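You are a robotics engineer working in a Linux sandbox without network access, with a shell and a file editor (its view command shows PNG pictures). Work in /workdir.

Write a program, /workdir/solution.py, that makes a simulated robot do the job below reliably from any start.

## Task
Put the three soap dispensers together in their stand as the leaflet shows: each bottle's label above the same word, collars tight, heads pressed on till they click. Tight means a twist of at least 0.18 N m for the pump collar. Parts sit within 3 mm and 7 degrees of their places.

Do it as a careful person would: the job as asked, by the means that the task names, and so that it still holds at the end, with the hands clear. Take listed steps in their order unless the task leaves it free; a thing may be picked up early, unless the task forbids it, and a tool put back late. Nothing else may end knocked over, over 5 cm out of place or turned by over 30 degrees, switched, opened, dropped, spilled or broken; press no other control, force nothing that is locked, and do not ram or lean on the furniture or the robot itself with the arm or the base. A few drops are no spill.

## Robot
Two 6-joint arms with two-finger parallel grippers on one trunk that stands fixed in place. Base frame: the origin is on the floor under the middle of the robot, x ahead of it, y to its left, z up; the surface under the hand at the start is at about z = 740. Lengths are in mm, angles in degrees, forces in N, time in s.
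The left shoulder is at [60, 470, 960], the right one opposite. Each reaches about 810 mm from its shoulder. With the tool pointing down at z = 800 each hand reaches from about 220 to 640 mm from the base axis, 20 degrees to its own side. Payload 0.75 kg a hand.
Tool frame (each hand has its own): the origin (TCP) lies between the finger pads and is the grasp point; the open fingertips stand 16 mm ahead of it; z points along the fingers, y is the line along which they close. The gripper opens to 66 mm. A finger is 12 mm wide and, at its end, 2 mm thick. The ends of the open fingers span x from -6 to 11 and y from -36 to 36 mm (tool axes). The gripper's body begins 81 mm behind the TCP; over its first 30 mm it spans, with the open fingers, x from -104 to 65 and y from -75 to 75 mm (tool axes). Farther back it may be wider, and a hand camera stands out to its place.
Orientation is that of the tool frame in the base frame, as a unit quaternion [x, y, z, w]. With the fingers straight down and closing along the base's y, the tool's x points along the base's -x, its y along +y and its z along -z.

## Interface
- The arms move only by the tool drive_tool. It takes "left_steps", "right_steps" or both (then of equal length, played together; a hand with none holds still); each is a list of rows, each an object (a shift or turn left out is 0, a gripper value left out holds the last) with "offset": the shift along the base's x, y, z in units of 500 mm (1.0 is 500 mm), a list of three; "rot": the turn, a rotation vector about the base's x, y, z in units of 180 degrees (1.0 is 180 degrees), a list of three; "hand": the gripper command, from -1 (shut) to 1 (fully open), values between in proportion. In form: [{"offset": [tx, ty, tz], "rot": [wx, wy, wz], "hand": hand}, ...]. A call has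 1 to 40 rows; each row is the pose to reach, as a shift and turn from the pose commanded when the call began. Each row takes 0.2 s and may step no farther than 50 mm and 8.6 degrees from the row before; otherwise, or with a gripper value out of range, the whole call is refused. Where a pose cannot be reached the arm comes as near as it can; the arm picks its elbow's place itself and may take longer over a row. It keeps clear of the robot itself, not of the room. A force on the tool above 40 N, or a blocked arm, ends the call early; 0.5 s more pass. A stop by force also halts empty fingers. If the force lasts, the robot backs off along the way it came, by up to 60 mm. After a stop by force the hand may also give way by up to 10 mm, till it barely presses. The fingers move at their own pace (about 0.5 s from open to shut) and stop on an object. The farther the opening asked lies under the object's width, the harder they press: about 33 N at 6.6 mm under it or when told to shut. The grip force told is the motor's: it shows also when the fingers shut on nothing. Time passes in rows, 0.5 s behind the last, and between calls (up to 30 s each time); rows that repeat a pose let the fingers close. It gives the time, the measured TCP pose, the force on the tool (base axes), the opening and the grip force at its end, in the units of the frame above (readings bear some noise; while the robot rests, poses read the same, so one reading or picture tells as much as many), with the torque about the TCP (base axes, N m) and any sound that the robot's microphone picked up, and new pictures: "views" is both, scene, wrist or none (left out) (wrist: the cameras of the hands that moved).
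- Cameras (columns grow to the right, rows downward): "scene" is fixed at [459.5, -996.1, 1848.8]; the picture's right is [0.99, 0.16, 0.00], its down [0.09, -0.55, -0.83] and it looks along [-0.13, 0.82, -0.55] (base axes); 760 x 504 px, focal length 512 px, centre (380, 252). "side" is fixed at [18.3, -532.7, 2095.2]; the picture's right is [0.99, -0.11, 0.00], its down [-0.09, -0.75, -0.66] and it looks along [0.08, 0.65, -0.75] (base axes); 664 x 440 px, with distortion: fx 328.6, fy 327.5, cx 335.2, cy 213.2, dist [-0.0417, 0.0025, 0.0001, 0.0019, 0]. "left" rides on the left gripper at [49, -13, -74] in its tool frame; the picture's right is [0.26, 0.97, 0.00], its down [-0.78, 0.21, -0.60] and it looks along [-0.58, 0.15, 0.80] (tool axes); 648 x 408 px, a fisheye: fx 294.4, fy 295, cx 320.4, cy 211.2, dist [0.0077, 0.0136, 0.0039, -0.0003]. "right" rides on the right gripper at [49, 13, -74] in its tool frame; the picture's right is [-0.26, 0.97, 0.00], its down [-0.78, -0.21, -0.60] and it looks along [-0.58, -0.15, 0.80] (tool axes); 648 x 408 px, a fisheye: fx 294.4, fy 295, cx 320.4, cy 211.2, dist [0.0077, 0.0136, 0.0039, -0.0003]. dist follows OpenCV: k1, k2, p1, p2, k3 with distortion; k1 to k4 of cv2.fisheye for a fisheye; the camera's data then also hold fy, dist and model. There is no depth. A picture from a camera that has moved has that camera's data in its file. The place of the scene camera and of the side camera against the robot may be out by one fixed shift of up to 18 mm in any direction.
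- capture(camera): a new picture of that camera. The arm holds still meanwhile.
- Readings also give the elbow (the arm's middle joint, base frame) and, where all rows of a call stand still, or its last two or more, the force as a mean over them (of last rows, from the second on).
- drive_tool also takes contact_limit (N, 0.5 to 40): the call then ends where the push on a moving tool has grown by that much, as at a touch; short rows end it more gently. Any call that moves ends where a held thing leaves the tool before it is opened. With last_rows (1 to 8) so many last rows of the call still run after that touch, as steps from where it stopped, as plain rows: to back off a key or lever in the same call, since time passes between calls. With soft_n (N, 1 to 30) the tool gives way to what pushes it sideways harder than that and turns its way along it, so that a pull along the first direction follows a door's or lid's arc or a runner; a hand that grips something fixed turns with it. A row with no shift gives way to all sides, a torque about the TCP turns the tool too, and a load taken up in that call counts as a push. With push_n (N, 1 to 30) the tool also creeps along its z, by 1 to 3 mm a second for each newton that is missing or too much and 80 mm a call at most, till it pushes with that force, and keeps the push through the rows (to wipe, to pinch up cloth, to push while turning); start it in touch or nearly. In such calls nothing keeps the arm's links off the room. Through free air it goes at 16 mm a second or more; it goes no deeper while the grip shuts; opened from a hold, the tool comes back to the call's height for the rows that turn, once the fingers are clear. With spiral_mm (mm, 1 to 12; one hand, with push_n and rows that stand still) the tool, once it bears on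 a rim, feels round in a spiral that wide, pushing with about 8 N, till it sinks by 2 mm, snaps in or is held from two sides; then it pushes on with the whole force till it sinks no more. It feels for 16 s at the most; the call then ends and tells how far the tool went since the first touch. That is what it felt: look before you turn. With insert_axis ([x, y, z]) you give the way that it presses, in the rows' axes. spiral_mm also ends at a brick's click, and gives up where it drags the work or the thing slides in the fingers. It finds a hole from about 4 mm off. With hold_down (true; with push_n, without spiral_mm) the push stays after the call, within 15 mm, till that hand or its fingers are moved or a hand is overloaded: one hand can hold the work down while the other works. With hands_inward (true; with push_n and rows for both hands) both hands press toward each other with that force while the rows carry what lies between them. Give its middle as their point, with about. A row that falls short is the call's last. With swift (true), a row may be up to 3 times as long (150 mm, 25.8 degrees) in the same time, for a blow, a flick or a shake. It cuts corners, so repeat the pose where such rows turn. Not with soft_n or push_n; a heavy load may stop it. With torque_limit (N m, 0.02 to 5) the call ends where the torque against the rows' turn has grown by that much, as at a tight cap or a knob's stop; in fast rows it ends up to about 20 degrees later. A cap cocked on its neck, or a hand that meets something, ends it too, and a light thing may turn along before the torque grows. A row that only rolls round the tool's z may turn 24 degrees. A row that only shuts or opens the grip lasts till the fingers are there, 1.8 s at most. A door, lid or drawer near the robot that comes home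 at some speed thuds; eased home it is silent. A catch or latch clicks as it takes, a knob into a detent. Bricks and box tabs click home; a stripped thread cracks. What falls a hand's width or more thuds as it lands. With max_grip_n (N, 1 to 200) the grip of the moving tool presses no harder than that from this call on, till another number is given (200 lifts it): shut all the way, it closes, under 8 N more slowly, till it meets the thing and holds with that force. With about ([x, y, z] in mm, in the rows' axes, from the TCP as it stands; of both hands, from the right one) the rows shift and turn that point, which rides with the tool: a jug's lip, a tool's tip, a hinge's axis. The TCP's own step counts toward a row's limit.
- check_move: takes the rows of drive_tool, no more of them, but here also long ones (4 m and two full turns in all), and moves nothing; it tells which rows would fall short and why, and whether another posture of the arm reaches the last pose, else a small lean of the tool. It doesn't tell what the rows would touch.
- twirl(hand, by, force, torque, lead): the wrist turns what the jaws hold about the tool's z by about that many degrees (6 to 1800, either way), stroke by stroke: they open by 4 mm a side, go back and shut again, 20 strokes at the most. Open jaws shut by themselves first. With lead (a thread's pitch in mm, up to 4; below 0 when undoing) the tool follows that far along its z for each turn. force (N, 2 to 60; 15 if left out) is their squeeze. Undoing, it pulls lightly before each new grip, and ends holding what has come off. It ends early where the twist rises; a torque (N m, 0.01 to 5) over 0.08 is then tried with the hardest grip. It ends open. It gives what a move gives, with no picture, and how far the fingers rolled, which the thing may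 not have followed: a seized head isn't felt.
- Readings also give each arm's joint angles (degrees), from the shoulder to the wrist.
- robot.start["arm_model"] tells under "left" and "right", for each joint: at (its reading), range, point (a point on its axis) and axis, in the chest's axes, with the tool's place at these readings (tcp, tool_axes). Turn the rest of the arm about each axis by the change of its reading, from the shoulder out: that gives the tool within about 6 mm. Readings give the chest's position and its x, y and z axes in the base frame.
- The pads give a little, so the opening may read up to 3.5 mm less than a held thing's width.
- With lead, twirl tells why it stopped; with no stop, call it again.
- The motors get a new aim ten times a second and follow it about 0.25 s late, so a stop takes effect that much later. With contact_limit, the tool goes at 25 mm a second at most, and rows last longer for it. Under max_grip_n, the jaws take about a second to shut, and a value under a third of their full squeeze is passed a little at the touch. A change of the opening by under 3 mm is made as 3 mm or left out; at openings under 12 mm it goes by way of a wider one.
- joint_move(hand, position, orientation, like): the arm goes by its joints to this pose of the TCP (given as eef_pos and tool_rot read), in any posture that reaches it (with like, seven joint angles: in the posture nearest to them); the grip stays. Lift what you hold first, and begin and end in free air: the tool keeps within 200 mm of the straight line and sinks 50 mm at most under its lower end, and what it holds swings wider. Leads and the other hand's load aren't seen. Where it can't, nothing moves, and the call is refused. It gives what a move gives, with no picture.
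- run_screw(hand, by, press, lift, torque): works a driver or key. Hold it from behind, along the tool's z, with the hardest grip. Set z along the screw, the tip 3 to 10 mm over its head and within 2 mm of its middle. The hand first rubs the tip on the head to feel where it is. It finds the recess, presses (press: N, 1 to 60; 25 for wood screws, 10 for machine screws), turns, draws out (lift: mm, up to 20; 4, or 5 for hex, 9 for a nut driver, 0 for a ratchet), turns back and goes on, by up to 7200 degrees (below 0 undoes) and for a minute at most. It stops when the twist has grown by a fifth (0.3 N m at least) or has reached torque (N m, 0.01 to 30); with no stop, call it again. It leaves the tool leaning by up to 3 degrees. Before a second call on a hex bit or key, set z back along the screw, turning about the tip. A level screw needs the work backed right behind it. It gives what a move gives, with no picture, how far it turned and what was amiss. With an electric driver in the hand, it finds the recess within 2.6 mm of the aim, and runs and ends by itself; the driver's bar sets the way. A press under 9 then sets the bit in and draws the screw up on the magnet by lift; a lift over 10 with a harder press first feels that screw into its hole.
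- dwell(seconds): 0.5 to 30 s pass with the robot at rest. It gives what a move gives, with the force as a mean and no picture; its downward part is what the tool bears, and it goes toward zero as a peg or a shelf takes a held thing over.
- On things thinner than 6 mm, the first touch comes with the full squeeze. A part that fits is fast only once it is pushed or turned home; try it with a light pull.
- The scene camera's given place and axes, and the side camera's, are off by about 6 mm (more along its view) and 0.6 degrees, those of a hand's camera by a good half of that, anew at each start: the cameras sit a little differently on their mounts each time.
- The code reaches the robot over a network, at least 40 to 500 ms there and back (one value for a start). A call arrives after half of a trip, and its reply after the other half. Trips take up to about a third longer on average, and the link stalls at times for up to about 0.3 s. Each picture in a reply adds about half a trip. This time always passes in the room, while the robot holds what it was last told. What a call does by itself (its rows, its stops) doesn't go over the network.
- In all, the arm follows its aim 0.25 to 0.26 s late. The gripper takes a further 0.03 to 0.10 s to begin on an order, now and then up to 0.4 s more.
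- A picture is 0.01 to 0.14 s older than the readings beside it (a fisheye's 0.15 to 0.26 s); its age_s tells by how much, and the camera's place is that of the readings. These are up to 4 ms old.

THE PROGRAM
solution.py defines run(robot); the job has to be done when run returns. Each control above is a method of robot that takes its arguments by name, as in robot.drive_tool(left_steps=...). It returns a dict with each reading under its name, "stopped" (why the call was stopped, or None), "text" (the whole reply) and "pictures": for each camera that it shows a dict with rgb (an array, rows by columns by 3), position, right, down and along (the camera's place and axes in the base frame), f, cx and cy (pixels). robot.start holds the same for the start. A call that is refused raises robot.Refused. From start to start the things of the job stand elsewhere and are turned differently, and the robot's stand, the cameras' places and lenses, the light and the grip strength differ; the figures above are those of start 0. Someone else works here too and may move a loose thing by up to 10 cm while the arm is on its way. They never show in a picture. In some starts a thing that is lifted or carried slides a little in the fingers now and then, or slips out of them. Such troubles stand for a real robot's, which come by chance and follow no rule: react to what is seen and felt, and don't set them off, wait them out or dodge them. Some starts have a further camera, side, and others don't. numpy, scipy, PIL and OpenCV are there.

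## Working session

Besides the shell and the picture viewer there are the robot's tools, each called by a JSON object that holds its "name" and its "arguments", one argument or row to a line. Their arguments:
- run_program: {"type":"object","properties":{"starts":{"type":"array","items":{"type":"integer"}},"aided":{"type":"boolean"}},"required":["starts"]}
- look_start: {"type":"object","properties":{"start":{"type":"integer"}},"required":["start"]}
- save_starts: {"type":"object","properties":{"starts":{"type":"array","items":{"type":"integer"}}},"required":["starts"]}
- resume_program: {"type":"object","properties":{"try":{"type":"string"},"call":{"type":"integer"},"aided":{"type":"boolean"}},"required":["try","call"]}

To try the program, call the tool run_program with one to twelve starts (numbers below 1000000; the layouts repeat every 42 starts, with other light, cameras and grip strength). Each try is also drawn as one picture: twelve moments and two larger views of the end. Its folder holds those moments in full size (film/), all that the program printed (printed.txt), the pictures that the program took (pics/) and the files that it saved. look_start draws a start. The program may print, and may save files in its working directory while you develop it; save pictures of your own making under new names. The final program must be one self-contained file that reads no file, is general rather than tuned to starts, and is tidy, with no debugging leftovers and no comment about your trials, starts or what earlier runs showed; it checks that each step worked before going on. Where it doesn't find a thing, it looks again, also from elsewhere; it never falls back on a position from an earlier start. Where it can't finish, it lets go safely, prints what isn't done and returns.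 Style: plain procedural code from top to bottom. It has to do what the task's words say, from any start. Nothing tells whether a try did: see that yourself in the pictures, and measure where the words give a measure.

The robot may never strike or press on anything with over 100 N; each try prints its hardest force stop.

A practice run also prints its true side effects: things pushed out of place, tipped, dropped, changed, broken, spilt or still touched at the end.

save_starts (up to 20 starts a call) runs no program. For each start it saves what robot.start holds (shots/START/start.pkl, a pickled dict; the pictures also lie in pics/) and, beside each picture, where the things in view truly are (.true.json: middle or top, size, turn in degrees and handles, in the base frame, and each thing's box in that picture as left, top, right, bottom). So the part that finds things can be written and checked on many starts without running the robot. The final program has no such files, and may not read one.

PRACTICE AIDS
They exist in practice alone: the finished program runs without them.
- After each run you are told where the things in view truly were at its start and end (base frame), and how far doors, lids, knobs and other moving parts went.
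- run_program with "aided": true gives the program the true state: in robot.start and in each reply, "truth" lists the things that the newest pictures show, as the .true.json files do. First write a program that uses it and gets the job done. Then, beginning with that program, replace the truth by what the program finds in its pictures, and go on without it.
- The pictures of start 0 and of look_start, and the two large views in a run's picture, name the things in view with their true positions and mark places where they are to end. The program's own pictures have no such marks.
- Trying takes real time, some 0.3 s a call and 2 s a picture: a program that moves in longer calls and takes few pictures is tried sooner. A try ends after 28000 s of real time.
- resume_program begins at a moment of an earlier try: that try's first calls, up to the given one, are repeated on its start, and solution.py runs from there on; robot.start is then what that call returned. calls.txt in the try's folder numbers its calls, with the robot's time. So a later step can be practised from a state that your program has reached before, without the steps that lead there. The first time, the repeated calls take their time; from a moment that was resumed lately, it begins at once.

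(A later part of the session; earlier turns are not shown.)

```bash
cd /workdir && cat src/d_shapes.py src/e_room.py
```

```text
# ---------------------------------------------------------------- shapes, and fitting their outlines to pictures

# A shape has rounds (radius, from z, to z) and bores about its z axis, blocks and pockets (middle, half sizes,
# corner radius). Its x axis is the way of the spout, the label or the stand's words.
PITCH = 90
SHAPES = {
    'seal': {'rounds': [(7.7, 0, 6.4), (12.1, 6.4, 9)], 'bores': [(6.3, 0, 9)]},
    'collar': {'rounds': [(17.1, 0, 18)], 'bores': [(6.5, 14.4, 18), (13.3, 0, 14.4)]},
    'spring': {'rounds': [(8.4, 0, 15.5)], 'bores': [(6.9, 0, 15.5)]},
    'head': {'rounds': [(11, 0, 13), (13, 13, 19.2), (11.1, 19.2, 21)], 'bores': [(4.5, 0, 10)],
             'blocks': [((24, 0, 16.1), (12.4, 3.9, 3.1), 1)]},
    'pump': {'rounds': [(2.4, -73.5, -25), (5.5, -25, 0), (11.8, 0, 1.8), (5.9, 1.8, 21), (3.8, 21, 30.5)]},
    'bottle': {'rounds': [(12.3, 88, 107)], 'bores': [(8.8, 60, 107)],
               'blocks': [((0, 0, 44.8), (24.9, 24.9, 44.8), 4)]},
    'stand': {'blocks': [((0, 0, 17), (39.7, 134.8, 17), 1)],
              'pockets': [((0, k * PITCH, 23), (26.5, 26.5, 11), 0) for k in (-1, 0, 1)]},
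    'rack': {'blocks': [((0, 0, 3), (45, 95, 3), 1), ((0, 0, 43), (18, 85, 43), 1)]},
    'board': {'blocks': [((0, 0, -6), (175, 440, 6), 1)]},
}


def skin_points(shape):
    """Points on the outer edges of each piece of a shape."""
    ring = np.array([rot_z(angle)[:, 0] for angle in range(0, 360, 30)])
    pieces = [np.vstack([r * ring + low * UP, r * ring + high * UP]) for r, low, high in shape.get('rounds', ())]
    return pieces + [box_points(*np.transpose([np.subtract(middle, half), np.add(middle, half)]), step=45)
                     for middle, half, _ in shape.get('blocks', ())]


def box_points(*ranges, step=20):
    grid = np.meshgrid(*[np.linspace(low, high, int((high - low) / step) + 2) for low, high in ranges])
    return np.stack(grid, -1).reshape(-1, 3)


def new_thing(kind, p, R, **more):
    pieces = skin_points(SHAPES[kind])
    skin = np.vstack(pieces)
    middle = np.array([0, 0, (skin[:, 2].min() + skin[:, 2].max()) / 2])
    return dict(kind=kind, shape=SHAPES[kind], p=np.array(p, float), R=R, pieces=pieces, skin=skin, middle=middle,
                radius=norm(skin - middle).max(), spacing={'board': 12, 'stand': 5, 'rack': 5, 'bottle': 2.5}.get(kind, 1.5),
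                pivot=10 * UP if kind == 'pump' else middle, lengthwise=False, **more)


def box_distance(excess):
    return norm(np.maximum(excess, 0)) + np.minimum(excess.max(-1), 0)


def distance(shape, points):
    """Signed distance of points, given in the shape's own axes."""
    radius, z = norm(points[..., :2]), points[..., 2]

    def to_round(r, low, high, extra=0):
        return box_distance(np.stack([radius - r, abs(z - (low + high) / 2) - (high - low) / 2 - extra], -1))
    solid = np.min([to_round(*part) for part in shape.get('rounds', ())] +
                   [box_distance(abs(points - middle) - half + corner) - corner
                    for middle, half, corner in shape.get('blocks', ())], 0)
    for bore in shape.get('bores', ()):
        solid = np.maximum(solid, -to_round(*bore, .6))
    for middle, half, _ in shape.get('pockets', ()):
        solid = np.maximum(solid, -box_distance(abs(points - middle) - half - [0, 0, .6]))
    return solid


def in_thing(thing, points):
    return (points - thing['p']) @ thing['R']


def on_thing(thing, points):
    return np.asarray(points, float) @ thing['R'].T + thing['p']


def outline(shape, eye, spacing):
    """Points and tangents of the edges that face an eye, all in the shape's own axes."""
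    points, tangents = [], []

    def add_line(a, b):
        count = int(norm(b - a) / spacing + .6)
        points.append(a + np.outer((np.arange(count) + .5) / max(count, 1), b - a))
        tangents.append(np.tile(unit(b - a), (count, 1)))
    rounds, bores = shape.get('rounds', []), shape.get('bores', [])
    for r, low, high in rounds + bores:
        angle = np.linspace(0, 2 * np.pi, int(2 * np.pi * r / spacing) + 4, endpoint=False)
        ring = np.stack([np.cos(angle), np.sin(angle), 0 * angle], 1)
        for z, out in ((low, -1), (high, 1)):
            rim = r * ring + z * UP
            if (r, low, high) in rounds:
                edge = distance(shape, rim + .8 * (ring + out * UP)) > .9
            else:
                edge = (distance(shape, rim + .5 * (ring + out * UP)) > -.2) & (abs(distance(shape, rim)) < .2)
            points.append(rim[edge])
            tangents.append(np.cross(UP, ring)[edge])
        if (r, low, high) in rounds and norm(eye[:2]) > r:
            for side in (1, -1):
                foot = rot_z(heading(eye) + side * np.degrees(np.arccos(r / norm(eye[:2]))))[:, 0] * r
                add_line(foot + low * UP, foot + high * UP)
    for middle, half, corner in shape.get('blocks', []) + shape.get('pockets', []):
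        for along, u, v in (np.roll(np.eye(3), k, 0) for k in range(3)):
            for a, b in ((u, v), (u, -v), (-u, v), (-u, -v)):
                core = middle + (a + b) * (np.array(half) - corner)
                facing = [(eye - core) @ face > corner for face in (a, b)]
                normal = unit(a + b)
                if facing[0] != facing[1]:
                    normal = unit(np.cross(along, eye - core))
                    normal *= np.sign(normal @ (a + b))
                if corner < 2 and (corner or (a + b)[2] > 0) or facing[0] != facing[1] and corner:
                    reach = along * (np.array(half) - corner)
                    add_line(core + corner * normal - reach, core + corner * normal + reach)
    points, tangents = np.vstack(points), np.vstack(tangents)
    toward = unit(eye - points)[:, None] * np.r_[0, .7:20:1.3, np.geomspace(21, 120, 14)][:, None]
    seen = distance(shape, points[:, None] + toward).min(1) > -.25
    return points[seen], tangents[seen]


def seen_outline(thing, view, covers=()):
    """A thing's edges in a picture: points, pixels and the edges' directions there (as doubled angles)."""
    eye = in_thing(thing, view['eye'])
    points, tangents = outline(thing['shape'], eye, thing['spacing'] * max(1, norm(eye) / 200))
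    points, tangents = on_thing(thing, points), tangents @ thing['R'].T
    pixels = project(view, points)
    way = unit(project(view, points + .1 * tangents) - pixels)
    seen = is_clear(view, pixels)
    line = np.linspace(middle_of(thing), view['eye'], 30)
    beside_board = thing['kind'] != 'board' and inside_board(line[0]) < 0
    for cover in [*covers, S['board']] if beside_board else covers:
        if distance(cover['shape'], in_thing(cover, line)).min() < thing['radius'] + 8 and len(points):
            sight = np.linspace(points + 2 * unit(view['eye'] - points), view['eye'], 50)
            seen &= distance(cover['shape'], in_thing(cover, sight)).min(0) > 1.5
    doubled = np.stack([way[:, 1] ** 2 - way[:, 0] ** 2, -2 * way[:, 0] * way[:, 1]], 1)
    return points[seen], pixels[seen], doubled[seen]


def edge_strength(view, pixels, doubled, blur):
    """0 to 1: how plainly the picture has an edge of the right direction at each pixel."""
    size, flat = view['rgb'].shape[1::-1], pixels.reshape(-1, 2)
    low = np.clip(flat.min(0) - 3 * blur - 3, 0, np.subtract(size, 8)).astype(int)
    high = np.clip(flat.max(0) + 3 * blur + 4, low + 8, size).astype(int)
    patch = cv2.GaussianBlur(view['rgb'][low[1]:high[1], low[0]:high[0]].astype(np.float32), (0, 0), blur)
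    gx, gy = cv2.Sobel(patch, -1, 1, 0, scale=1 / 8), cv2.Sobel(patch, -1, 0, 1, scale=1 / 8)
    gain = (blur ** 2 + .6) / (cv2.blur(patch.mean(2), (15, 15)) + 30) ** 2
    field = np.dstack([(gx * gx - gy * gy).sum(2) * gain, 2 * (gx * gy).sum(2) * gain]).astype(np.float32)
    strength = np.sqrt(np.maximum((sample(field, pixels - low) * doubled).sum(-1), 0))
    return strength / (strength + .08)


def fit(thing, views, spread, covers=(), rounds=7, axes=np.eye(3)):
    """Shift and turn a thing till its outline lies on the pictures' edges.

    The spread (mm and degrees, along and about the axes) is how far it may be off. Returns a copy with the mean strength of those edges as its score."""
    thing, spread = dict(thing), np.array(spread, float)
    random, cover, moved = np.random.default_rng(0), np.diag(spread ** 2), np.zeros(6)
    for step in range(rounds + 1):
        if step in (0, 2, 4):
            edges = [(view, *seen_outline(thing, view, covers)) for view in views]
            edges = [(view, in_thing(thing, points), doubled) for view, points, _, doubled in edges if len(points) > 5]
        if not edges:
            return dict(thing, score=0., count=0)
        tries = random.multivariate_normal(np.zeros(6), cover, 1 if step == rounds else 240 if step else 700)
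        tries[0] = 0
        total, count = 0, 0
        pivot = on_thing(thing, thing['pivot'])
        for view, local, doubled in edges:
            points = on_thing(thing, local)
            pixels = project(view, points)
            changes = [np.broadcast_to(axis, points.shape) for axis in axes.T]
            changes += [np.radians(np.cross(axis, points - pivot)) for axis in axes.T]
            effect = np.array([project(view, points + change) - pixels for change in changes])
            shifts = (tries @ effect.reshape(6, -1)).reshape(len(tries), -1, 2)
            blur = np.clip(.3 * shifts.std(0).mean(), .7, 3.5)
            total = total + edge_strength(view, pixels + shifts, doubled, blur).sum(1)
            count += len(points)
        if step == rounds:
            return dict(thing, score=float(total[0] / count), count=count)
        merit = total / count - .004 * (((moved + tries) / (spread + 1e-6)) ** 2).sum(1)
        best = tries[np.argsort(-merit)[:14]]
        change = best[:4].mean(0) if step else best[0]
        cover = .8 * (best - change).T @ (best - change) / len(best) + .1 * cover
        moved += change
        turn = rot(axes @ change[3:])
        thing['R'], thing['p'] = turn @ thing['R'], pivot + axes @ change[:3] + turn @ (thing['p'] - pivot)


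# ---------------------------------------------------------------- keeping clear of the room

FINGER_POINTS = np.vstack([np.linspace(low, high, count, endpoint=False).reshape(-1, 3)
                           for low, high, count in zip(FINGER, FINGER[1:], (7, 2, 1, 2))])
PALM_POINTS = np.vstack([box_points((-28, 32), (-75, 75), (-111, -81), step=31),
                         box_points((-104, -50), (-25, 25), (-125, -81), step=45),
                         box_points((32, 65), (-30, 30), (-100, -70), step=35)])
ARM_RADIUS = 42
TRUNK = np.array([158, 230])
BOARD_THICKNESS = 12
WRIST_REACH = 598


def middle_of(thing):
    return on_thing(thing, thing['middle'])


def is_among(thing, things):
    return any(thing is other for other in things)


def of_kind(kind, things=None):
    return [thing for thing in (S['things'] if things is None else things) if thing['kind'] == kind]


def standing_things(skip=()):
    return [thing for thing in S['things'] if not is_among(thing, [*skip, *S['held'].values()])]


def inside_board(points):
    """How far points lie inside the board's edges, seen from above."""
    return (SHAPES['board']['blocks'][0][1] - abs(in_thing(S['board'], points)))[..., :2].min(-1)


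def ground_under(points, margin=0):
    return S['board']['p'][2] - BOARD_THICKNESS * (inside_board(points) < -margin)


def over_ground(points):
    """Heights over the board or the table, with a slope for the step between them."""
    return points[:, 2] - S['board']['p'][2] - np.clip(2 * inside_board(points) + 2, -BOARD_THICKNESS, 0)


def from_leaflets(points):
    return (points - S['leaflets'][0]) @ S['leaflets'][1]


def from_things(points, things, radius=0.):
    """The least distance between some balls and the things or the leaflets, up to 30 mm."""
    radius = np.broadcast_to(radius, len(points))
    least = min(30, (from_leaflets(points) - radius).min())
    for thing in things:
        near = norm(points - middle_of(thing)) - radius < thing['radius'] + least
        if near.any():
            least = min(least, (distance(thing['shape'], in_thing(thing, points[near])) - radius[near]).min())
    return least


def hand_points(gap):
    finger = FINGER_POINTS + [0, gap / 2, 0]
    return np.vstack([finger, finger * [1, -1, 1], PALM_POINTS])


def clearance(hand, q, gap, things):
    """How far the arm stays above the ground, and from all else."""
    elbow, wrist, p, R, _ = links(hand, q + S['offset'][hand])
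    points = hand_points(gap) @ R.T + p
    balls = np.vstack([np.linspace(p - 135 * R[:, 2], wrist, 3), np.linspace(wrist, elbow, 6)[1:]])
    radius = np.r_[np.zeros(len(points)), np.full(len(balls), ARM_RADIUS)]
    points = np.vstack([points, balls])
    from_trunk = (box_distance(abs(points[:, :2]) - TRUNK) - radius)[:-5].min()
    return (over_ground(points) - radius).min(), min(from_trunk, from_things(points, things, radius))


def lifted(hand, q, level):
    """The same way of the tool with all that it carries above a level, drawn in from the leaflets and full stretch."""
    p, R = forward(hand, q + S['offset'][hand])
    points, load = hand_points(opening(hand)), S['held'][hand]
    if load is not None:
        points = np.vstack([points, on_thing(load['hold'], load['skin'])])
    points = points @ R.T + p
    rise = max(0, level - points[:, 2].min())
    p = p + rise * UP
    away = S['leaflets'][1] * [1, 1, 0]
    p = p + away / norm(away) ** 2 * np.clip(25 - from_leaflets(points + rise * UP).min(), 0, rise / 2)
    wrist = p - WRIST_TO_TCP * R[:, 2] - shoulder(hand)
    reach = max(WRIST_REACH, norm(wrist - rise * UP))
    p = p - unit(wrist * [1, 1, 0]) * max(0, norm(wrist[:2]) - np.sqrt(reach ** 2 - wrist[2] ** 2))
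    higher = inverse(hand, p, R)
    return q if higher is None or rise == 0 else np.clip(higher - S['offset'][hand], JOINT_LOW, JOINT_HIGH)


def safe_level():
    tops = [on_thing(thing, thing['skin'])[:, 2].max() for thing in standing_things()]
    return max(tops + [S['board']['p'][2] + 118]) + 22


def follow(hand, corners, speed=33, **options):
    """Along a row of close postures, at an even pace with a gentle start and end."""
    corners = np.array([S['q'][hand], *corners])
    frames = [forward(hand, q) for q in corners]
    steps = [max(norm(a[0] - b[0]) / speed, norm(rotvec(a[1] @ b[1].T)) / 6.5, abs(turn).max() / 11, 1e-6)
             for a, b, turn in zip(frames, frames[1:], np.diff(corners, axis=0))]
    along = np.r_[0, np.cumsum(steps)]
    for count in range(1, 400):
        pace = np.minimum(1, np.minimum(.4 * np.arange(1, count + 1), .3 * np.arange(count, 0, -1)))
        if pace.sum() >= along[-1]:
            break
    marks = np.cumsum(pace) / pace.sum() * along[-1]
    path = list(np.transpose([np.interp(marks, along, column) for column in corners.T])) + [corners[-1]]
    while len(path) > 40 and drive({hand: path[:30]})['whole']:
        path = path[30:]
    if len(path) <= 40 and drive({hand: path}, **options)['whole']:
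        trim_aim(hand, corners[-1])
    unhindered(S['reply'])
    if norm(forward(hand, S['q'][hand])[0] - frames[-1][0]) > 16:
        raise Trouble('the %s arm did not get to its goal' % hand)


def rising(hand, q, level):
    low = forward(hand, q)[0][2] - 110
    return [lifted(hand, q, height) for height in np.linspace(min(low, level), level, 16)]


def rise(hand, **options):
    follow(hand, rising(hand, S['q'][hand], safe_level()), **options)


def cross(hand, goal, **options):
    """Up over everything, across, and down to a posture."""
    start, level = S['q'][hand], safe_level()
    across = [lifted(hand, q, level) for q in np.linspace(start, goal, 24)]
    follow(hand, rising(hand, start, level) + across + rising(hand, goal, level)[::-1] + [goal], **options)


def parking(hand):
    return joints_for(hand, np.array([270, -470. * SIDE[hand], 990]), tool_frame(-10 * SIDE[hand]))


def is_parked(hand):
    return abs(parking(hand) - S['q'][hand]).max() < 5


def park(hand):
    if not is_parked(hand):
        cross(hand, parking(hand))


def travel(hand, goal, **options):
    if goal is None:
        raise Trouble('the %s arm does not reach there' % hand)
    park(OTHER[hand])
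    cross(hand, goal, **options)
```

```bash
cd /workdir && cat src/f_plan.py
```

```text
# ---------------------------------------------------------------- choosing how to hold a thing and where to put it

# Width between the pads, height of the pads' contact on the thing, the fingertips' lead over that contact, squeeze.
GRIPS = {'bottle': (49.8, 76, 9, 200), 'seal': (24.2, 7.7, 3.2, 14), 'pump': (11.8, 12, 6, 200),
         'collar': (34.2, 11.5, 6.5, 200), 'spring': (16.8, 10.5, 5, 12), 'head': (26, 16, 6, 200)}
GRIP_YAWS = {'bottle': (0, 90, 180, -90),
             'head': [side + yaw for yaw in (0, 20, -20, 38, -38, 50, -50) for side in (0, 180)]}
# A head that lies on its side is taken from the spout's tip to the back of its cap.
LENGTHWISE_YAWS = (90, -90, 78, -78, 102, -102)
SPINS = range(-180, 180, 15)
TILTS = (0, 12, -12, 24, -24, 35, -35, 45, -45, 55)
STEEP_TILTS = (-55, 68, -68, 80, -80, 90, -90, 105, -105, 120, -120, 135, -135, 150, -150, 180)
# Let go at this lean, a thing still rights itself.
RIGHTING = {'bottle': 10, 'seal': 38, 'collar': 34, 'spring': 24, 'head': 20}


def contact_on_tool(thing):
    return np.array([2.5, 0, 16 - GRIPS[thing['kind']][2]])


def contact_on_thing(thing):
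    return np.array([11.7 * thing['lengthwise'], 0, GRIPS[thing['kind']][1]])


def width_of(thing):
    return 49.4 if thing['lengthwise'] else GRIPS[thing['kind']][0]


def wide_gap(thing):
    return min(66, width_of(thing) + 14)


def tilt_of(R):
    return np.degrees(np.arccos(np.clip(R[2, 2], -1, 1)))


def is_tilted(thing):
    return bool(tilt_of(thing['R']) > 8)


def nearer_hand(point):
    return min(HANDS, key=lambda hand: norm(point - shoulder(hand)))


def raised(thing, p, R):
    """How much higher than at p the pads have to touch a thing for the fingers to clear the ground."""
    points = (hand_points(wide_gap(thing)) - contact_on_tool(thing)) @ R.T + p
    return max(0, 2 - over_ground(points).min())


def approach(thing, R):
    return -R[:, 2] if is_tilted(thing) else UP


def pose_cost(hand, p, R, point, gap, things, away, limit=np.inf):
    """How awkward it is to reach a pose of the tool from that far away; infinite where it can't be done."""
    postures = []
    for place in (p, p + away):
        postures.append(joints_for(hand, place, R, point, 2))
        if postures[-1] is None:
            return np.inf
    low, high = postures
    tight = np.minimum(postures - JOINT_LOW, JOINT_HIGH - postures).min(0)
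    cost = np.maximum(0, 14 - tight).sum() + max(0, 60 - low[2]) + abs(low[[3, 5]]).sum() / 40
    cost += sum(25 for other, place, axes in S['failed'] if other == hand and norm(place - p) < 110
                and np.trace(axes.T @ R) > 2.85)
    least = 12
    for q, width in ((low, gap), ((low + high) / 2, gap), (high, 66)):
        if cost + 3 * (12 - least) > limit:
            return np.inf
        above, beside = clearance(hand, q, width, things)
        least = min(least, beside)
        if above < 1.5 or least < 2:
            return np.inf
    return cost + 3 * (12 - least)


def cheapest(hand, thing, options, things, lift, limit):
    """The best of some options (cost, place of the pads' contact, tool axes) under a limit, or None."""
    best = None
    for cost, p, R in sorted(options, key=lambda option: option[0]):
        if cost >= limit:
            break
        rise_by = raised(thing, p, R)
        if rise_by < max(6.5 * is_tilted(thing), 1.2 * GRIPS[thing['kind']][2]):
            cost += 6 * rise_by + (0 if is_tilted(thing) else 25 * max(0, rise_by - 1.5))
            away = lift * UP if lift else 45 * approach(thing, R)
            cost += pose_cost(hand, p + rise_by * UP, R, contact_on_tool(thing), wide_gap(thing), things, away,
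                              limit - cost)
            if cost < limit:
                limit, best = cost, (cost, p, R)
    return best


def apart_from(point, things):
    """The things, but for those of a dispenser that stands at this point."""
    stacked = [part for stack in S['stacks'] for part in stack if norm((stack[0]['p'] - point)[:2]) < 30]
    return [thing for thing in things if not is_among(thing, stacked)]


def plan_transfer(thing, places, others, beside, lift, limit=np.inf):
    """The cheapest hand, grip and goal for moving a thing. For a grip, places() gives the options at the goal."""
    kind = thing['kind']
    groups = [[yaw] for yaw in GRIP_YAWS[kind]] if kind in GRIP_YAWS else [SPINS]
    groups += [[yaw] for yaw in LENGTHWISE_YAWS if kind == 'head' and is_tilted(thing)]
    drawn_out = 85 if kind == 'pump' and not is_tilted(thing) else 0
    others, best = apart_from(thing['p'], others), {'cost': limit}
    for tilt, yaws, hand in itertools.product(TILTS + STEEP_TILTS * is_tilted(thing), groups, HANDS):
        thing = dict(thing, lengthwise=kind == 'head' and yaws[0] in LENGTHWISE_YAWS)
        # A finger hides a pump from a camera that looks straight down, and a spout is in the way of a slanting grip.
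        slant = abs((yaws[0] + 90) % 180 - 90) * (kind == 'head' and not thing['lengthwise'])
        extra = 40 * (kind == 'pump' and tilt < -15) + max(0, slant - 30) * (1 + 2 * is_tilted(thing))
        tools = [thing['R'] @ tool_frame(yaw, tilt) for yaw in yaws]
        options = [(extra + tilt_of(-R) / 2, on_thing(thing, contact_on_thing(thing)), R) for R in tools]
        start = cheapest(hand, thing, options, others, drawn_out, best['cost'])
        if start:
            options = [(start[0] + cost + tilt_of(-R), p, R) for cost, p, R in places(thing, tool_frame(yaws[0], tilt))]
            end = cheapest(hand, thing, options, beside, lift, best['cost'])
            if end:
                grip = thing['R'].T @ start[2]
                R = end[2] @ grip.T
                best = {'cost': end[0], 'hand': hand, 'grip': grip, 'lengthwise': thing['lengthwise'],
                        'p': end[1] - R @ contact_on_thing(thing), 'R': R}
    return best if 'hand' in best else {'cost': np.inf}


def room_round(spots, things):
    return np.min([distance(thing['shape'], in_thing(thing, spots + 3 * UP)) for thing in things], 0)


def free_spots(thing, others, ghosts):
    """Level spots with room round them that are handy for one arm or for both, and how awkward each is."""
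    spots = box_points((200, 620), (-560, 640), (0, 0), step=14)[::2]
    spots[:, 2] = ground_under(spots)
    width = {'bottle': 35, 'head': 30}.get(thing['kind'], thing['radius'])
    width = max(width, thing['radius']) if is_tilted(thing) else width
    rim = (width + 12) * np.array([rot_z(angle)[:, 0] for angle in range(0, 360, 45)])
    level = (inside_board(spots) > width + 8) | (inside_board(spots) < -width - 20)
    level &= over_table(spots[:, None] + rim).all(1) & (from_leaflets(spots) > 90)
    room = room_round(spots, others + ghosts) - width
    tall = room_round(spots, [other for other in others + ghosts[-1:] if other['kind'] in ('bottle', 'stand', 'rack')])
    crowding = np.maximum(0, 40 - room) + np.maximum(0, 75 - tall) + 15 * (inside_board(spots) < 0)
    crowding[~level | (room < 22)] = np.inf
    reach = np.array([norm((spots - shoulder(hand))[:, :2]) for hand in HANDS])
    awkward = (np.maximum(0, reach - 500) + np.maximum(0, 340 - reach)) / 4
    chosen = []
    for cost in [*awkward, awkward.sum(0)] * 2:
        cost = cost + crowding + norm((spots - thing['p'])[:, :2]) / 80
        for _, spot in chosen:
            cost[norm(spots - spot) < 55] = np.inf
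        if cost.min() < np.inf:
            chosen.append((crowding[cost.argmin()] + awkward.min(0)[cost.argmin()], spots[cost.argmin()]))
    return chosen


def plan_relay(thing, onward=None, ghosts=()):
    """A transfer to a free spot, from which the onward plan costs little. The thing ends upright if that can be."""
    kind, others, rests = thing['kind'], standing_things([thing]), []
    spots = free_spots(thing, others, list(ghosts))
    for cost, spot in spots if kind in RIGHTING else ():
        for yaws in [[yaw] for yaw in SPINS[::2]] if kind in GRIP_YAWS else [SPINS]:
            ahead = onward(dict(thing, p=spot, R=rot_z(yaws[0])), others)['cost'] if onward else 0
            rests += [(cost + 2 * ahead, spot, yaw) for yaw in yaws if ahead < np.inf]

    def at_lean(held, grip, lean):
        R, contact = rot(lean * grip[:, 1]), contact_on_thing(held)
        return R, R @ (contact - held['middle']) * [1, 1, 0] + ((contact - held['skin']) @ R[2]).max() * UP

    def standing(held, grip):
        for lean in np.linspace(-1, 1, 5) * RIGHTING[kind] if is_tilted(thing) else [0]:
            R, contact = at_lean(held, grip, lean)
            if tilt_of(-R @ grip) < 95:
                yield from ((cost + 1.5 * abs(lean), spot + rot_z(yaw) @ contact, rot_z(yaw) @ R @ grip)
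                            for cost, spot, yaw in rests)

    def lying(held, grip):
        for (cost, spot), lean, turn in itertools.product(spots, (85, -85, 70, -70, 100, -100), (0, 20, -20)):
            R, contact = at_lean(held, grip, lean)
            yaw = heading(shoulder(nearer_hand(spot)) - spot) - heading(R[:, 2]) + turn
            cost += abs(turn) + abs(abs(lean) - 85) + 3 * contact[2] + 40 * abs(R[2, 0]) * (kind == 'head')
            yield cost, spot + rot_z(yaw) @ contact, rot_z(yaw) @ R @ grip
    plan = plan_transfer(thing, standing, others, others, 45) if rests else {'cost': np.inf}
    if plan['cost'] == np.inf and is_tilted(thing):
        plan = plan_transfer(thing, lying, others, others, 45)
    return plan
```

```bash
cd /workdir && cat src/g_find.py src/h_search.py
```

```text
# ---------------------------------------------------------------- finding things by their colours

# Logarithms of red over green, of blue over green and of brightness, all against the board's wood.
PALETTE = {'wood': (0, 0, -.1), 'table': (-.29, .35, 0), 'grey': (-.11, .2, -.2), 'black': (-.08, .17, -1.2),
           'brown': (.17, -.06, -.85), 'red': (.62, .07, -.9), 'blue': (-.5, .66, -.55), 'green': (-.58, -.3, -.3),
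           'orange': (.43, -.6, -.4)}
COLOURS = ('blue', 'green', 'orange')
SMALL = ('seal', 'pump', 'collar', 'spring', 'head')
CELL = 2.5
AREA = np.stack(np.meshgrid(np.arange(170, 760, CELL), np.arange(-680, 860, CELL), [0.], indexing='ij'), -1)[:, :, 0]


def learn_wood(views):
    """The wood's colour in each hand's camera."""
    middle = box_points((340, 460), (-200, 450), (752, 752), step=8)
    for hand in HANDS:
        seen = [(view, project(view, middle)) for view in views if view['hand'] == hand]
        S['wood'][hand] = np.median(np.vstack([sample(view['rgb'], pixels[None])[0][is_clear(view, pixels)]
                                               for view, pixels in seen]), 0)


def colour_map(view):
    """For each pixel, the nearest colour's place in the palette."""
    if 'colours' not in view:
        soft = cv2.GaussianBlur(view['rgb'].astype(np.float32), (0, 0), .8)
        logs = np.log((soft + 8) / (S['wood'][view['hand']] + 8)) @ [[1, 0, 0], [-1, -1, .2], [0, 1, 0]]
        palette = np.array(list(PALETTE.values())) * [1, 1, .2]
        view['colours'] = (logs @ palette.T - (palette ** 2).sum(1) / 2).argmax(2).astype(np.uint8)
    return view['colours']


def coloured(places, names):
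    return np.isin(places, [list(PALETTE).index(name) for name in names])


def paint(image, thing, view, corner=(0, 0)):
    for piece in thing['pieces']:
        pixels = (project(view, on_thing(thing, piece)) - corner) * 4
        cv2.fillConvexPoly(image, cv2.convexHull(pixels.round().astype(np.int32)), 1, shift=2)
    return image


def open_map(view, known):
    """The colours where neither the fingers nor known things are in the way, and -1 elsewhere."""
    hidden = np.zeros(view['rgb'].shape[:2], np.uint8)
    for thing in known:
        if (on_thing(thing, thing['skin']) - view['eye']).dot(view['axes'][:, 2]).min() > -20:
            paint(hidden, thing, view)
    return np.where(clear_map(view) > cv2.dilate(hidden, np.ones((5, 5))), colour_map(view).astype(np.int8), -1)


def votes(views, points, known=()):
    """For each colour, the share of the pictures that show it at these points; near ones count most."""
    flat = points.reshape(-1, 3).astype(np.float32)
    tally = np.zeros((len(PALETTE) + 1, len(flat)), np.float32)
    for view in views:
        weight = (62500 / np.maximum(((flat - view['eye'].astype(np.float32)) ** 2).sum(1), 62500)) ** 1.5
        near = np.flatnonzero(weight > .08)
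        tally[pixel_values(open_map(view, known), project(view, flat[near])), near] += weight[near]
    return dict(zip(PALETTE, (tally[:-1] / (tally[:-1].sum(0) + .15)).reshape(-1, *points.shape[:-1])))


def find_box(merit, half, yaws, level):
    """Place and axes of the rectangle that has the most merit inside it and the least around it."""
    size, best = max(merit.shape) + 100, (-np.inf,)
    for yaw in yaws:
        to_map = cv2.getRotationMatrix2D((size / 2, size / 2), yaw, 1)
        to_map[:, 2] += (np.array(merit.shape[::-1]) - size) / 2
        turned = cv2.warpAffine(merit.astype(np.float32), to_map, (size, size), flags=cv2.WARP_INVERSE_MAP + 1)
        inner, outer = (cv2.boxFilter(turned, -1, [int(h / CELL + rim) * 2 + 1 for h in half[::-1]], normalize=False)
                        for rim in (0, 4))
        _, most, _, place = cv2.minMaxLoc(2 * inner - outer)
        if most > best[0]:
            best = most, AREA[0, 0] + [*(to_map @ [*place, 1])[::-1] * CELL, level], rot_z(yaw)
    return best[1:]


def best_views(views, point, known=(), count=5):
    """The nearest pictures that show a point."""
    def remoteness(view):
        sight = np.linspace(point, view['eye'], 40)[2:]
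        hidden = not is_clear(view, project(view, point)) or from_things(sight, known) < 0
        return norm(view['eye'] - point) + 1000 * hidden
    ranked = sorted((remoteness(view), k) for k, view in enumerate(views))
    return [views[k] for far, k in ranked[:count] if far < 700]


def find_board(views):
    """The board, and the part of the area that the table takes up."""
    seen = votes(views, AREA + 748 * UP)
    p, R = find_box(seen['wood'] - .5, SHAPES['board']['blocks'][0][1][:2], np.arange(-8, 8.1, .5), 752)
    S['board'] = fit(new_thing('board', p, R), views, [3, 3, 3, 0, 0, .3])
    table = ndimage.binary_opening(seen['table'] > .6, iterations=2) & (inside_board(AREA) > -350)
    corners = cv2.convexHull(np.argwhere(table | (inside_board(AREA) > -20))[:, ::-1].astype(np.int32))
    S['table'] = ndimage.binary_erosion(cv2.fillConvexPoly(np.zeros(table.shape), corners, 1), iterations=2)


def find_leaflets(views, matches):
    """The leaning plane on which most of the features behind the board lie."""
    first, second, rays_a, rays_b = matches
    eyes, axes = np.array([view['eye'] for view in views]), np.array([view['axes'] for view in views])
    a, b = np.einsum('nij,nj->ni', axes[first], rays_a), np.einsum('nij,nj->ni', axes[second], rays_b)
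    base, normal = eyes[second] - eyes[first], np.cross(a, b)
    points = eyes[first] + a * ((np.cross(base, b) * normal).sum(1) / (norm(normal) ** 2 + 1e-9))[:, None]
    points = points[(norm(normal) > .15) & (abs((unit(normal) * base).sum(1)) < 2) & (points[:, 2] > 770)]
    back = on_thing(S['board'], [175, 0, -BOARD_THICKNESS])
    planes = [(back + [offset, 0, 0], rot_z(yaw) @ rot_y(-60) @ UP)
              for offset in range(10, 110, 2) for yaw in np.arange(-6, 6.1, .5)]
    S['leaflets'] = max(planes, key=lambda plane: np.exp(-((points - plane[0]) @ plane[1] / 3) ** 2).sum())
    S['table'] &= from_leaflets(AREA + back[2] * UP) > 3


def over_table(points):
    return pixel_values(S['table'], ((points - AREA[0, 0]) / CELL)[..., 1::-1])


def find_stand(views, known):
    """The stand, with its x axis toward the words, and the colour of each pocket's word."""
    level = S['board']['p'][2]
    seen = votes(views, AREA + (level + 18) * UP, known)
    merit = (seen['grey'] + seen['black'] - .3) * S['table']
    stand = new_thing('stand', *find_box(merit, (40, 135), range(-90, 90, 2), level))
    stand = fit(stand, best_views(views, middle_of(stand), known, 7), [4, 4, 1.5, 0, 0, 1.5], known)
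    tags = np.array([box_points((32, 35), (k * PITCH - 15, k * PITCH + 15), (34, 34), step=3) for k in (-1, 0, 1)])
    sides = []
    for turned in (stand, dict(stand, R=stand['R'] @ rot_z(180))):
        seen = votes(views, on_thing(turned, tags), known)
        sides += [dict(turned, colours=order, words=np.mean([seen[name][k].mean() for k, name in enumerate(order)]))
                  for order in itertools.permutations(COLOURS)]
    stand = max(sides, key=lambda side: side['words'])
    return [stand] if stand['score'] > .35 and stand['words'] > .15 else []


def find_rack(views, known):
    level = S['board']['p'][2]
    merit = (votes(views, AREA + (level + 4) * UP, known)['brown'] - .3) * (inside_board(AREA) > -25)
    rack = new_thing('rack', *find_box(merit, (45, 95), range(-90, 90, 2), level))
    rack = fit(rack, best_views(views, middle_of(rack), known, 7), [5, 4, 1, 0, 0, 2], known)
    return [rack] if rack['score'] > .25 else []


def find_racked_pumps(views, known):
    pumps = []
    for rack in of_kind('rack', known):
        for hole in on_thing(rack, [[0, -55, 86], [0, 0, 86], [0, 55, 86]]):
            if all(norm(pump['p'] - hole) > 20 for pump in of_kind('pump', known)):
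                pumps.append(fit(new_thing('pump', hole, np.eye(3)), best_views(views, hole + 15 * UP),
                                 [2.5, 2.5, 1.5, 0, 0, 0], known))
    return [pump for pump in pumps if pump['score'] > .4][:3 - len(of_kind('pump', known))]


def at_rest(thing, spot, R):
    """A copy of a thing, turned so and resting on the ground with its middle over a spot."""
    thing = dict(thing, R=R, p=spot - R @ thing['middle'])
    skin = on_thing(thing, thing['skin'])
    return dict(thing, p=thing['p'] + (ground_under(skin, -3) - skin[:, 2]).max() * UP)


def overlap(thing, windows):
    """How well a thing's silhouette matches the patches of its colour, from 0 to 1."""
    both, either = 0, 1
    for view, corner, shown, open_ in windows:
        drawn = (paint(np.zeros(shown.shape, np.uint8), thing, view, corner) > 0) & open_
        both, either = both + (drawn & shown).sum(), either + (drawn | shown).sum()
    return both / either


def windows_round(middle, radius, views, known, names):
    """In each picture, the filled patches of some colours about a place. Grey ones count only before the table."""
    windows = []
    for view in views:
        scale = 294 / norm(view['eye'] - middle)
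        low, high = (np.maximum(project(view, middle) + side * scale * radius, 0).astype(int) for side in (-1, 1))
        places = open_map(view, known)[low[1]:high[1], low[0]:high[0]]
        if min(places.shape) > 4:
            open_ = places >= 0
            if 'grey' in names:
                rays = to_rays(view, np.indices(places.shape)[::-1].transpose(1, 2, 0) + low) @ view['axes'].T
                drop = view['eye'][2] - S['board']['p'][2] + BOARD_THICKNESS
                open_ &= over_table(view['eye'] + rays * drop / np.maximum(-rays[..., 2:], .01))
            shown = (coloured(places, names) & open_).astype(np.uint8)
            for way, size in ((cv2.MORPH_CLOSE, 3 * scale), (cv2.MORPH_OPEN, 2 * scale)):
                shown = cv2.morphologyEx(shown, way, np.ones([int(size / 2) * 2 + 3] * 2))
                shown = ndimage.binary_fill_holes(shown).astype(np.uint8)
            windows.append((view, low, (shown > 0) & open_, open_))
    return windows


def match_silhouette(thing, spot, tilt, windows):
    """Resting poses near a spot, leaning by about so much, whose silhouettes match: one for either way round."""
    spins = {'bottle': range(0, 90, 18), 'head': range(0, 360, 24)}.get(thing['kind'], [0])
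    lean, random = bool(tilt % 180), np.random.default_rng(0)
    guesses = [at_rest(thing, spot, rot_z(yaw) @ rot_y(tilt) @ rot_z(spin))
               for yaw in range(0, 360 if lean else 1, 20) for spin in spins[::1 + 2 * lean]]
    poses = []
    for _ in range(1 + lean):
        best = max((dict(guess, match=overlap(guess, windows)) for guess in guesses), key=lambda guess: guess['match'])
        for size in np.geomspace(.3, .03, 110 if lean else 40):
            turn = rot(random.normal(0, 70 * size, 3) * [lean, lean, 1])
            guess = at_rest(thing, middle_of(best) + random.normal(0, size * thing['radius'] / 2, 3), turn @ best['R'])
            guess['match'] = overlap(guess, windows)
            best = max(best, guess, key=lambda pose: pose['match'])
        poses.append(dict(best, spread=[2.5, 2.5, 1.5 + lean, 5 * lean, 5 * lean, 4]))
        axis, middle = best['R'][:, 2], middle_of(best)
        guesses = [at_rest(thing, middle + shift * axis, rot(180 * about) @ best['R'])
                   for shift in np.linspace(-.3, .3, 5) * thing['radius'] for about in (UP, best['R'][:, 0])]
    return poses


def match_edges(thing, spot, tilt, views):
    """The same by outlines, for things whose colour doesn't mark them off. A leaning head rests on its spout."""
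    head, lean = thing['kind'] == 'head', bool(tilt % 180)
    slant, turn = (9 if tilt % 90 else 5 * head * lean), 12 * (head or lean)
    poses = [fit(at_rest(thing, spot, rot_z(yaw) @ rot_y(tilt) @ rot_z(spin)), views[:2],
                 [5, 5, 1 + slant / 3, slant, slant, turn], rounds=3)
             for yaw in range(0, 360 if turn else 1, 30 if head else 45) for spin in ((76, -76) if head and lean else [0])]
    return [dict(pose, match=pose['score'], spread=[2, 2, 1.5, slant / 2, slant / 2, turn / 2.4])
            for pose in sorted(poses, key=lambda pose: -pose['score'])[:2]]


def likeliest(groups):
    poses = sorted(itertools.chain(*groups), key=lambda pose: -pose['match'])
    return [pose for pose in poses[:5] if pose['match'] > max(.2, poses[0]['match'] - .15)]


def darkness(thing, views):
    """The share of black in a thing's silhouette."""
    places = [colour_map(view)[paint(np.zeros_like(clear_map(view)), thing, view) & clear_map(view) > 0] for view in views]
    return coloured(np.concatenate([[0], *places]), ['black']).mean()


def find_pose(kinds, spot, views, known, names, tilts):
    """Of some kinds of thing, leaning by one of the tilts, what best explains the pictures at a spot."""
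    big = 'bottle' in kinds
    middle = spot + (ground_under(spot) + (40 if big else 9)) * UP
    views, best = best_views(views, middle, known), {'merit': 0, 'score': 0}
    windows = windows_round(middle, 85 if big else 60 if 'pump' in kinds else 32, views, known, names)
    dark = darkness(at_rest(new_thing('spring', spot, np.eye(3)), spot, np.eye(3)), views)
    for kind in kinds:
        if not big and (dark < .1 if kind == 'head' else dark > .5):
            continue
        thing, guesses = new_thing(kind, spot, np.eye(3)), []
        leans = [tilt for tilt in tilts if kind != 'spring' or tilt <= 90]
        if kind not in ('collar', 'spring') or len(tilts) < 3:
            guesses += likeliest([match_silhouette(thing, spot, tilt, windows) for tilt in leans])
        if kind in ('collar', 'spring', 'head') and len(tilts) > 2:
            guesses += likeliest([match_edges(thing, spot, tilt, views) for tilt in leans])
        if kind in ('collar', 'spring', 'seal'):
            guesses.append(dict(at_rest(thing, spot, np.eye(3)), spread=[4, 4, 1.5, 0, 0, 0]))
        for guess in guesses:
            guess = fit(guess, views, guess['spread'], known)
            covered = overlap(guess, windows)
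            guess['merit'] = guess['score'] + .2 * covered - .04 * (guess['spread'][3] > 0)
            if guess['count'] > 40 and covered > .06 and (big or (darkness(guess, views) > .3) == (kind == 'head')):
                best = max(best, guess, key=lambda pose: pose['merit'])
    return best


def peaks(merit, blur, least, count):
    smooth = cv2.GaussianBlur(merit, (0, 0), blur / CELL)
    tops = (smooth == ndimage.maximum_filter(smooth, int(4 * blur / CELL) + 1)) & (smooth > least)
    order = np.argsort(-smooth[tops])[:count]
    return AREA[tops][order], smooth[tops][order]


def read_label(bottle, views):
    """Add what pictures show of the four faces, and turn the bottle's x axis to the likeliest label."""
    patch, frame = box_points((25, 25), (-13, 13), (42, 70), step=5), box_points((25, 25), (-13, 13), (14, 26), step=5)
    evidence = np.array(bottle.get('label', np.zeros(4)))
    for face in range(4):
        turned = dict(bottle, R=bottle['R'] @ rot_z(90 * face))
        for view in views:
            facing = unit(view['eye'] - on_thing(turned, [25, 0, 55])) @ turned['R'][:, 0]
            if facing > .15:
                inner, outer = (pixel_values(open_map(view, ()), project(view, on_thing(turned, points)))
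                                for points in (patch, frame))
                white = coloured(inner, ('grey', 'table', 'wood')).mean() * coloured(outer, [bottle['colour']]).mean()
                evidence[face] += facing * (white ** 2 - coloured(inner, [bottle['colour']]).mean() ** 2)
    face = evidence.argmax()
    bottle.update(R=bottle['R'] @ rot_z(90 * face), label=np.roll(evidence, -face))


def label_known(bottle):
    return bottle['label'][0] - bottle['label'][1:].max() > .15


def bottle_spots(views, known):
    """For each missing bottle, where its colour shows most."""
    level = S['board']['p'][2]
    wanted = [colour for colour in COLOURS if all(thing.get('colour') != colour for thing in known)]
    seen = [votes(views, AREA + (level + height) * UP, known) for height in (12, 35, 60) if wanted]
    in_front = from_leaflets(AREA + (level + 60) * UP) > 0
    return [(spot, colour) for colour in wanted
            for spot in peaks(np.mean([layer[colour] ** 3 for layer in seen], 0) * in_front, 15, .1, 1)[0]]


def small_spots(views, known):
    """Where small parts may lie, the plainest first, with their colours and kinds. Long streaks don't count."""
    inside, level, spots = inside_board(AREA), S['board']['p'][2], []
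    high, low = (votes(views, AREA + (level + height) * UP, known) for height in (7, -5))
    high['grey'] += high['table'] * (inside > 8)
    high['red'] *= 1.5
    in_view = ndimage.binary_dilation(S['table'], iterations=5) & (S['table'] | (from_leaflets(AREA + (level - 12) * UP) < 6))
    for names, kinds in ((('red',), ['seal']), (('black',), ['head', 'collar']), (('grey', 'black'), ['collar', 'spring', 'pump'])):
        merit = np.maximum(sum(high[name] for name in names) * (inside > -12), sum(low[name] for name in names) * (inside < 3))
        streaks = np.maximum(ndimage.median_filter(merit, (1, 41)), ndimage.median_filter(merit, (61, 1)))
        merit = (merit ** 2 - streaks ** 2) * in_view
        spots += [(height, spot, names + ('table',) * int('grey' in names and inside_board(spot) > 35), kinds)
                  for spot, height in zip(*peaks(merit, 5.5, .05, 5 * len(kinds)))]
    return sorted(spots, key=lambda spot: -spot[0])


# ---------------------------------------------------------------- looking round

# Places, yaws and tilts of the left and the right tool from which their cameras take in the whole table.
SURVEY = [((330, 230, 1000, -10, -5), (330, -160, 1000, 10, -5)), ((320, 430, 1000, 0, -5), (320, 0, 1000, 0, -5)),
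          ((340, 620, 1000, 15, 0), (430, -50, 990, 85, 5)), ((520, 660, 990, -60, 0), (480, -150, 990, 5, 10)),
          ((500, 520, 990, 85, -5), (480, -250, 990, 80, 0)), ((500, 420, 990, 0, 0), (470, -350, 990, 20, 0)),
          ((490, 300, 990, 80, 0), (330, -400, 1000, 0, -5)), ((480, 200, 990, -15, 10), (450, -280, 990, -75, 0)),
          ((430, 130, 990, -85, 0), (380, -330, 960, 30, 25)), ((330, 60, 1000, -10, 0), (400, -330, 960, -20, 20))]
# The nearest point, in tool axes, that the hand camera is aimed at, and the way to farther ones.
NEAR_SIGHT, FARTHER = np.array([-33., 0., 50.]), np.array([-.55, 0, .83])
# Scores of an outline that shows plainly, and of the faintest that is still believed.
PLAIN = {'bottle': .52, 'seal': .55, 'pump': .5, 'collar': .54, 'spring': .42, 'head': .56, 'stand': .5}
FAINT = {'bottle': .4, 'seal': .44, 'pump': .36, 'collar': .42, 'spring': .35, 'head': .44, 'stand': .42}


def survey():
    """Pictures of the whole table, each time from somewhat different poses."""
    views, turn = [], (0, -20, 20)[S['surveys'] % 3]
    for pair in SURVEY:
        goals = {hand: joints_for(hand, np.array(place[:3]), tool_frame(place[3] + turn, place[4]), np.zeros(3))
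                 for hand, place in zip(HANDS, pair)}
        if all(q is not None for q in goals.values()) and swing(goals, gap=66, views='wrist')['whole']:
            views += S['view'].values()
            for hand in HANDS:
                trim_aim(hand, goals[hand])
    S['surveys'] += 1
    return views


def look_round(point, count, far=0, shunned=()):
    """Pictures of a point from ways that differ from each other and from the shunned ones."""
    options, views, shunned, things = [], [], list(shunned), standing_things()
    lowest = 25 if len(of_kind('bottle')) == 3 else 125
    for hand, more, tilt, yaw in itertools.product(HANDS, (0, 40, 100), (0, -20, 20, 40), range(-180, 180, 30)):
        R, aim = tool_frame(yaw, tilt), NEAR_SIGHT + (far + more) * FARTHER
        q = joints_for(hand, point, R, aim, 4)
        if q is not None:
            options.append((hand, q, more, R @ (S['mount'][hand][0] - aim)))

    def cost(option):
        hand, q, more, sight = option
        likeness = max([unit(sight) @ way for way in shunned] + [.4])
        return more / 100 + abs(q - S['q'][hand]).max() / 300 + 3 * likeness + .3 * is_parked(hand)
    for _ in range(count):
        for hand, q, _, sight in sorted(options, key=cost):
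            above, beside = clearance(hand, q, 66, things)
            line = np.linspace(point + unit(sight) * (35 + far / 2), point + sight, 20)
            if above > lowest and beside > 15 and from_things(line, things) > 0:
                travel(hand, q, gap=66, views='wrist')
                views.append(S['view'][hand])
                shunned.append(unit(sight))
                break
    return views


def forget(thing):
    S['things'][:] = [other for other in S['things'] if other is not thing]


def lose(thing, why):
    """Give up what is known of a thing's place, so that it is looked for next."""
    forget(thing)
    S['lost'].append(middle_of(thing))
    raise Trouble('the %s %s' % (thing['kind'], why))


def square_up(thing):
    """Tell a pose so that the planned grips fit it: upright if nearly so, else with a round thing's y axis level."""
    middle, axis = middle_of(thing), thing['R'][:, 2]
    if thing['kind'] == 'spring':
        axis = axis * np.sign(axis @ (unit(shoulder(nearer_hand(middle)) - middle) + 2 * UP))
    if axis[2] > .99:
        thing['R'] = rot_z(heading(thing['R'][:, 0]))
    elif thing['kind'] not in GRIP_YAWS:
        thing['R'] = rot_z(heading(axis)) @ rot_y(np.degrees(np.arccos(np.clip(axis[2], -1, 1))))
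    thing['p'] = middle - thing['R'] @ thing['middle']
    return thing


def add_bottle(spot, colour, views):
    fixed = of_kind('stand') + of_kind('rack')
    bottle = find_pose(['bottle'], spot, views, fixed, [colour], [0])
    if bottle['score'] < PLAIN['bottle']:
        bottle = find_pose(['bottle'], spot, views, fixed, [colour], [0, 20, 45, 90])
    if bottle['score'] > .2:
        bottle.update(colour=colour, checked=bottle['score'] > PLAIN['bottle'] and not is_tilted(bottle))
        read_label(square_up(bottle), views)
        S['things'].append(bottle)


def is_taken(spot):
    middle = spot * [1, 1, 0] + (ground_under(spot) + 8) * UP
    return from_things(middle[None], S['things']) < 4 or any(norm((middle_of(thing) - spot)[:2]) < 15 for thing in S['things'])


def missing(kinds):
    return [kind for kind in kinds if len(of_kind(kind)) < 3]


def credit(part, scores):
    """How far a part's score lies over one of these; less where the fingers have found nothing before."""
    if 'kind' not in part:
        return -1
    return part['score'] - scores[part['kind']] - .03 * min(3, sum(norm(middle_of(part) - place) < 20 for place in S['empty']))


def add_small_parts(views):
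    """First those that plainly stand on the board, then others after a closer look, and faint ones last."""
    things, doubtful, faint = S['things'], [], []
    for height, spot, names, kinds in small_spots(views, things):
        if missing(kinds) and not is_taken(spot):
            part = find_pose(missing(kinds[:2]), spot, views, things, names, [0, 180])
            if credit(part, PLAIN) > 0 and not is_tilted(part) and inside_board(part['p']) > 0:
                things.append(square_up(part))
            else:
                doubtful.append((height + part['merit'], spot, names, kinds))
    doubtful = sorted([spot for spot in doubtful if missing(spot[3])], key=lambda spot: -spot[0])
    for _, spot, names, kinds in doubtful:
        if missing(kinds) and not is_taken(spot) and len(faint) < 2 + S['surveys']:
            seen = views + look_round(spot + (ground_under(spot) + 8) * UP, 2)
            part = find_pose(missing(kinds), spot, seen, things, names, [0, 180])
            if credit(part, PLAIN) < .05:
                part = find_pose(missing(kinds), spot, seen, things, names, range(0, 181, 30))
            (things if credit(part, PLAIN) > -.02 else faint).append(square_up(part) if 'kind' in part else part)
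    for part in sorted(faint, key=lambda part: -credit(part, FAINT)):
        if credit(part, FAINT) > .02 and missing([part['kind']]) and not is_taken(middle_of(part)):
            things.append(part)


def search(views):
    """Add to the known things those that the pictures show."""
    things = S['things']
    for spot, colour in bottle_spots(views, things):
        add_bottle(spot, colour, views)
    for kind, finder in (('stand', find_stand), ('rack', find_rack)):
        things += [] if of_kind(kind) else finder(views, things)
    things += find_racked_pumps(views, things)
    for bottle in [bottle for bottle in of_kind('bottle') if not bottle['checked']]:
        closer = look_round(middle_of(bottle), 2, 60)
        forget(bottle)
        add_bottle(middle_of(bottle) * [1, 1, 0], bottle['colour'], views + closer)
    for bottle in of_kind('bottle'):
        bottle['checked'] = True
    if missing(SMALL):
        add_small_parts(views)


def all_known():
    return not missing(GRIPS) and of_kind('stand') and of_kind('rack')


def look_again():
    """Round the place where something went missing, else over the whole table."""
    if S['lost']:
        search(look_round(S['lost'].pop() * [1, 1, 0] + S['board']['p'][2] * UP, 3, 130))
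        return
    for hand in HANDS:
        park(hand)
    search(survey())


def look_for_label(bottle):
    for _ in range(3):
        if not label_known(bottle):
            blank = [bottle['R'] @ rot_z(90 * face)[:, 0] for face in range(4) if bottle['label'][face] < -.1]
            read_label(bottle, look_round(on_thing(bottle, [0, 0, 55]), 1, 70, blank + [UP]))


def prepare(robot):
    """Calibrate the arms and cameras on a first survey, and find the board and the leaflets."""
    S.update(robot=robot, q={}, aim={}, trims={}, mount={}, view={}, wood={}, held=dict.fromkeys(HANDS), snaps=0, surveys=0,
             troubles=0, things=[], stacks=[[], [], []], lost=[], doubt=[], empty=[], failed=[])
    for name, size in (('offset', 6), ('shift', 3), ('lean', 3)):
        S[name] = {hand: np.zeros(size) for hand in HANDS}
    take(robot.start)
    for hand in HANDS:
        guess_aim(hand)
    views = list(S['view'].values()) + survey()
    matches = matched_rays(views)
    calibrate(views, matches)
    learn_wood(views)
    find_board(views)
    find_leaflets(views, matches)
    return views
```

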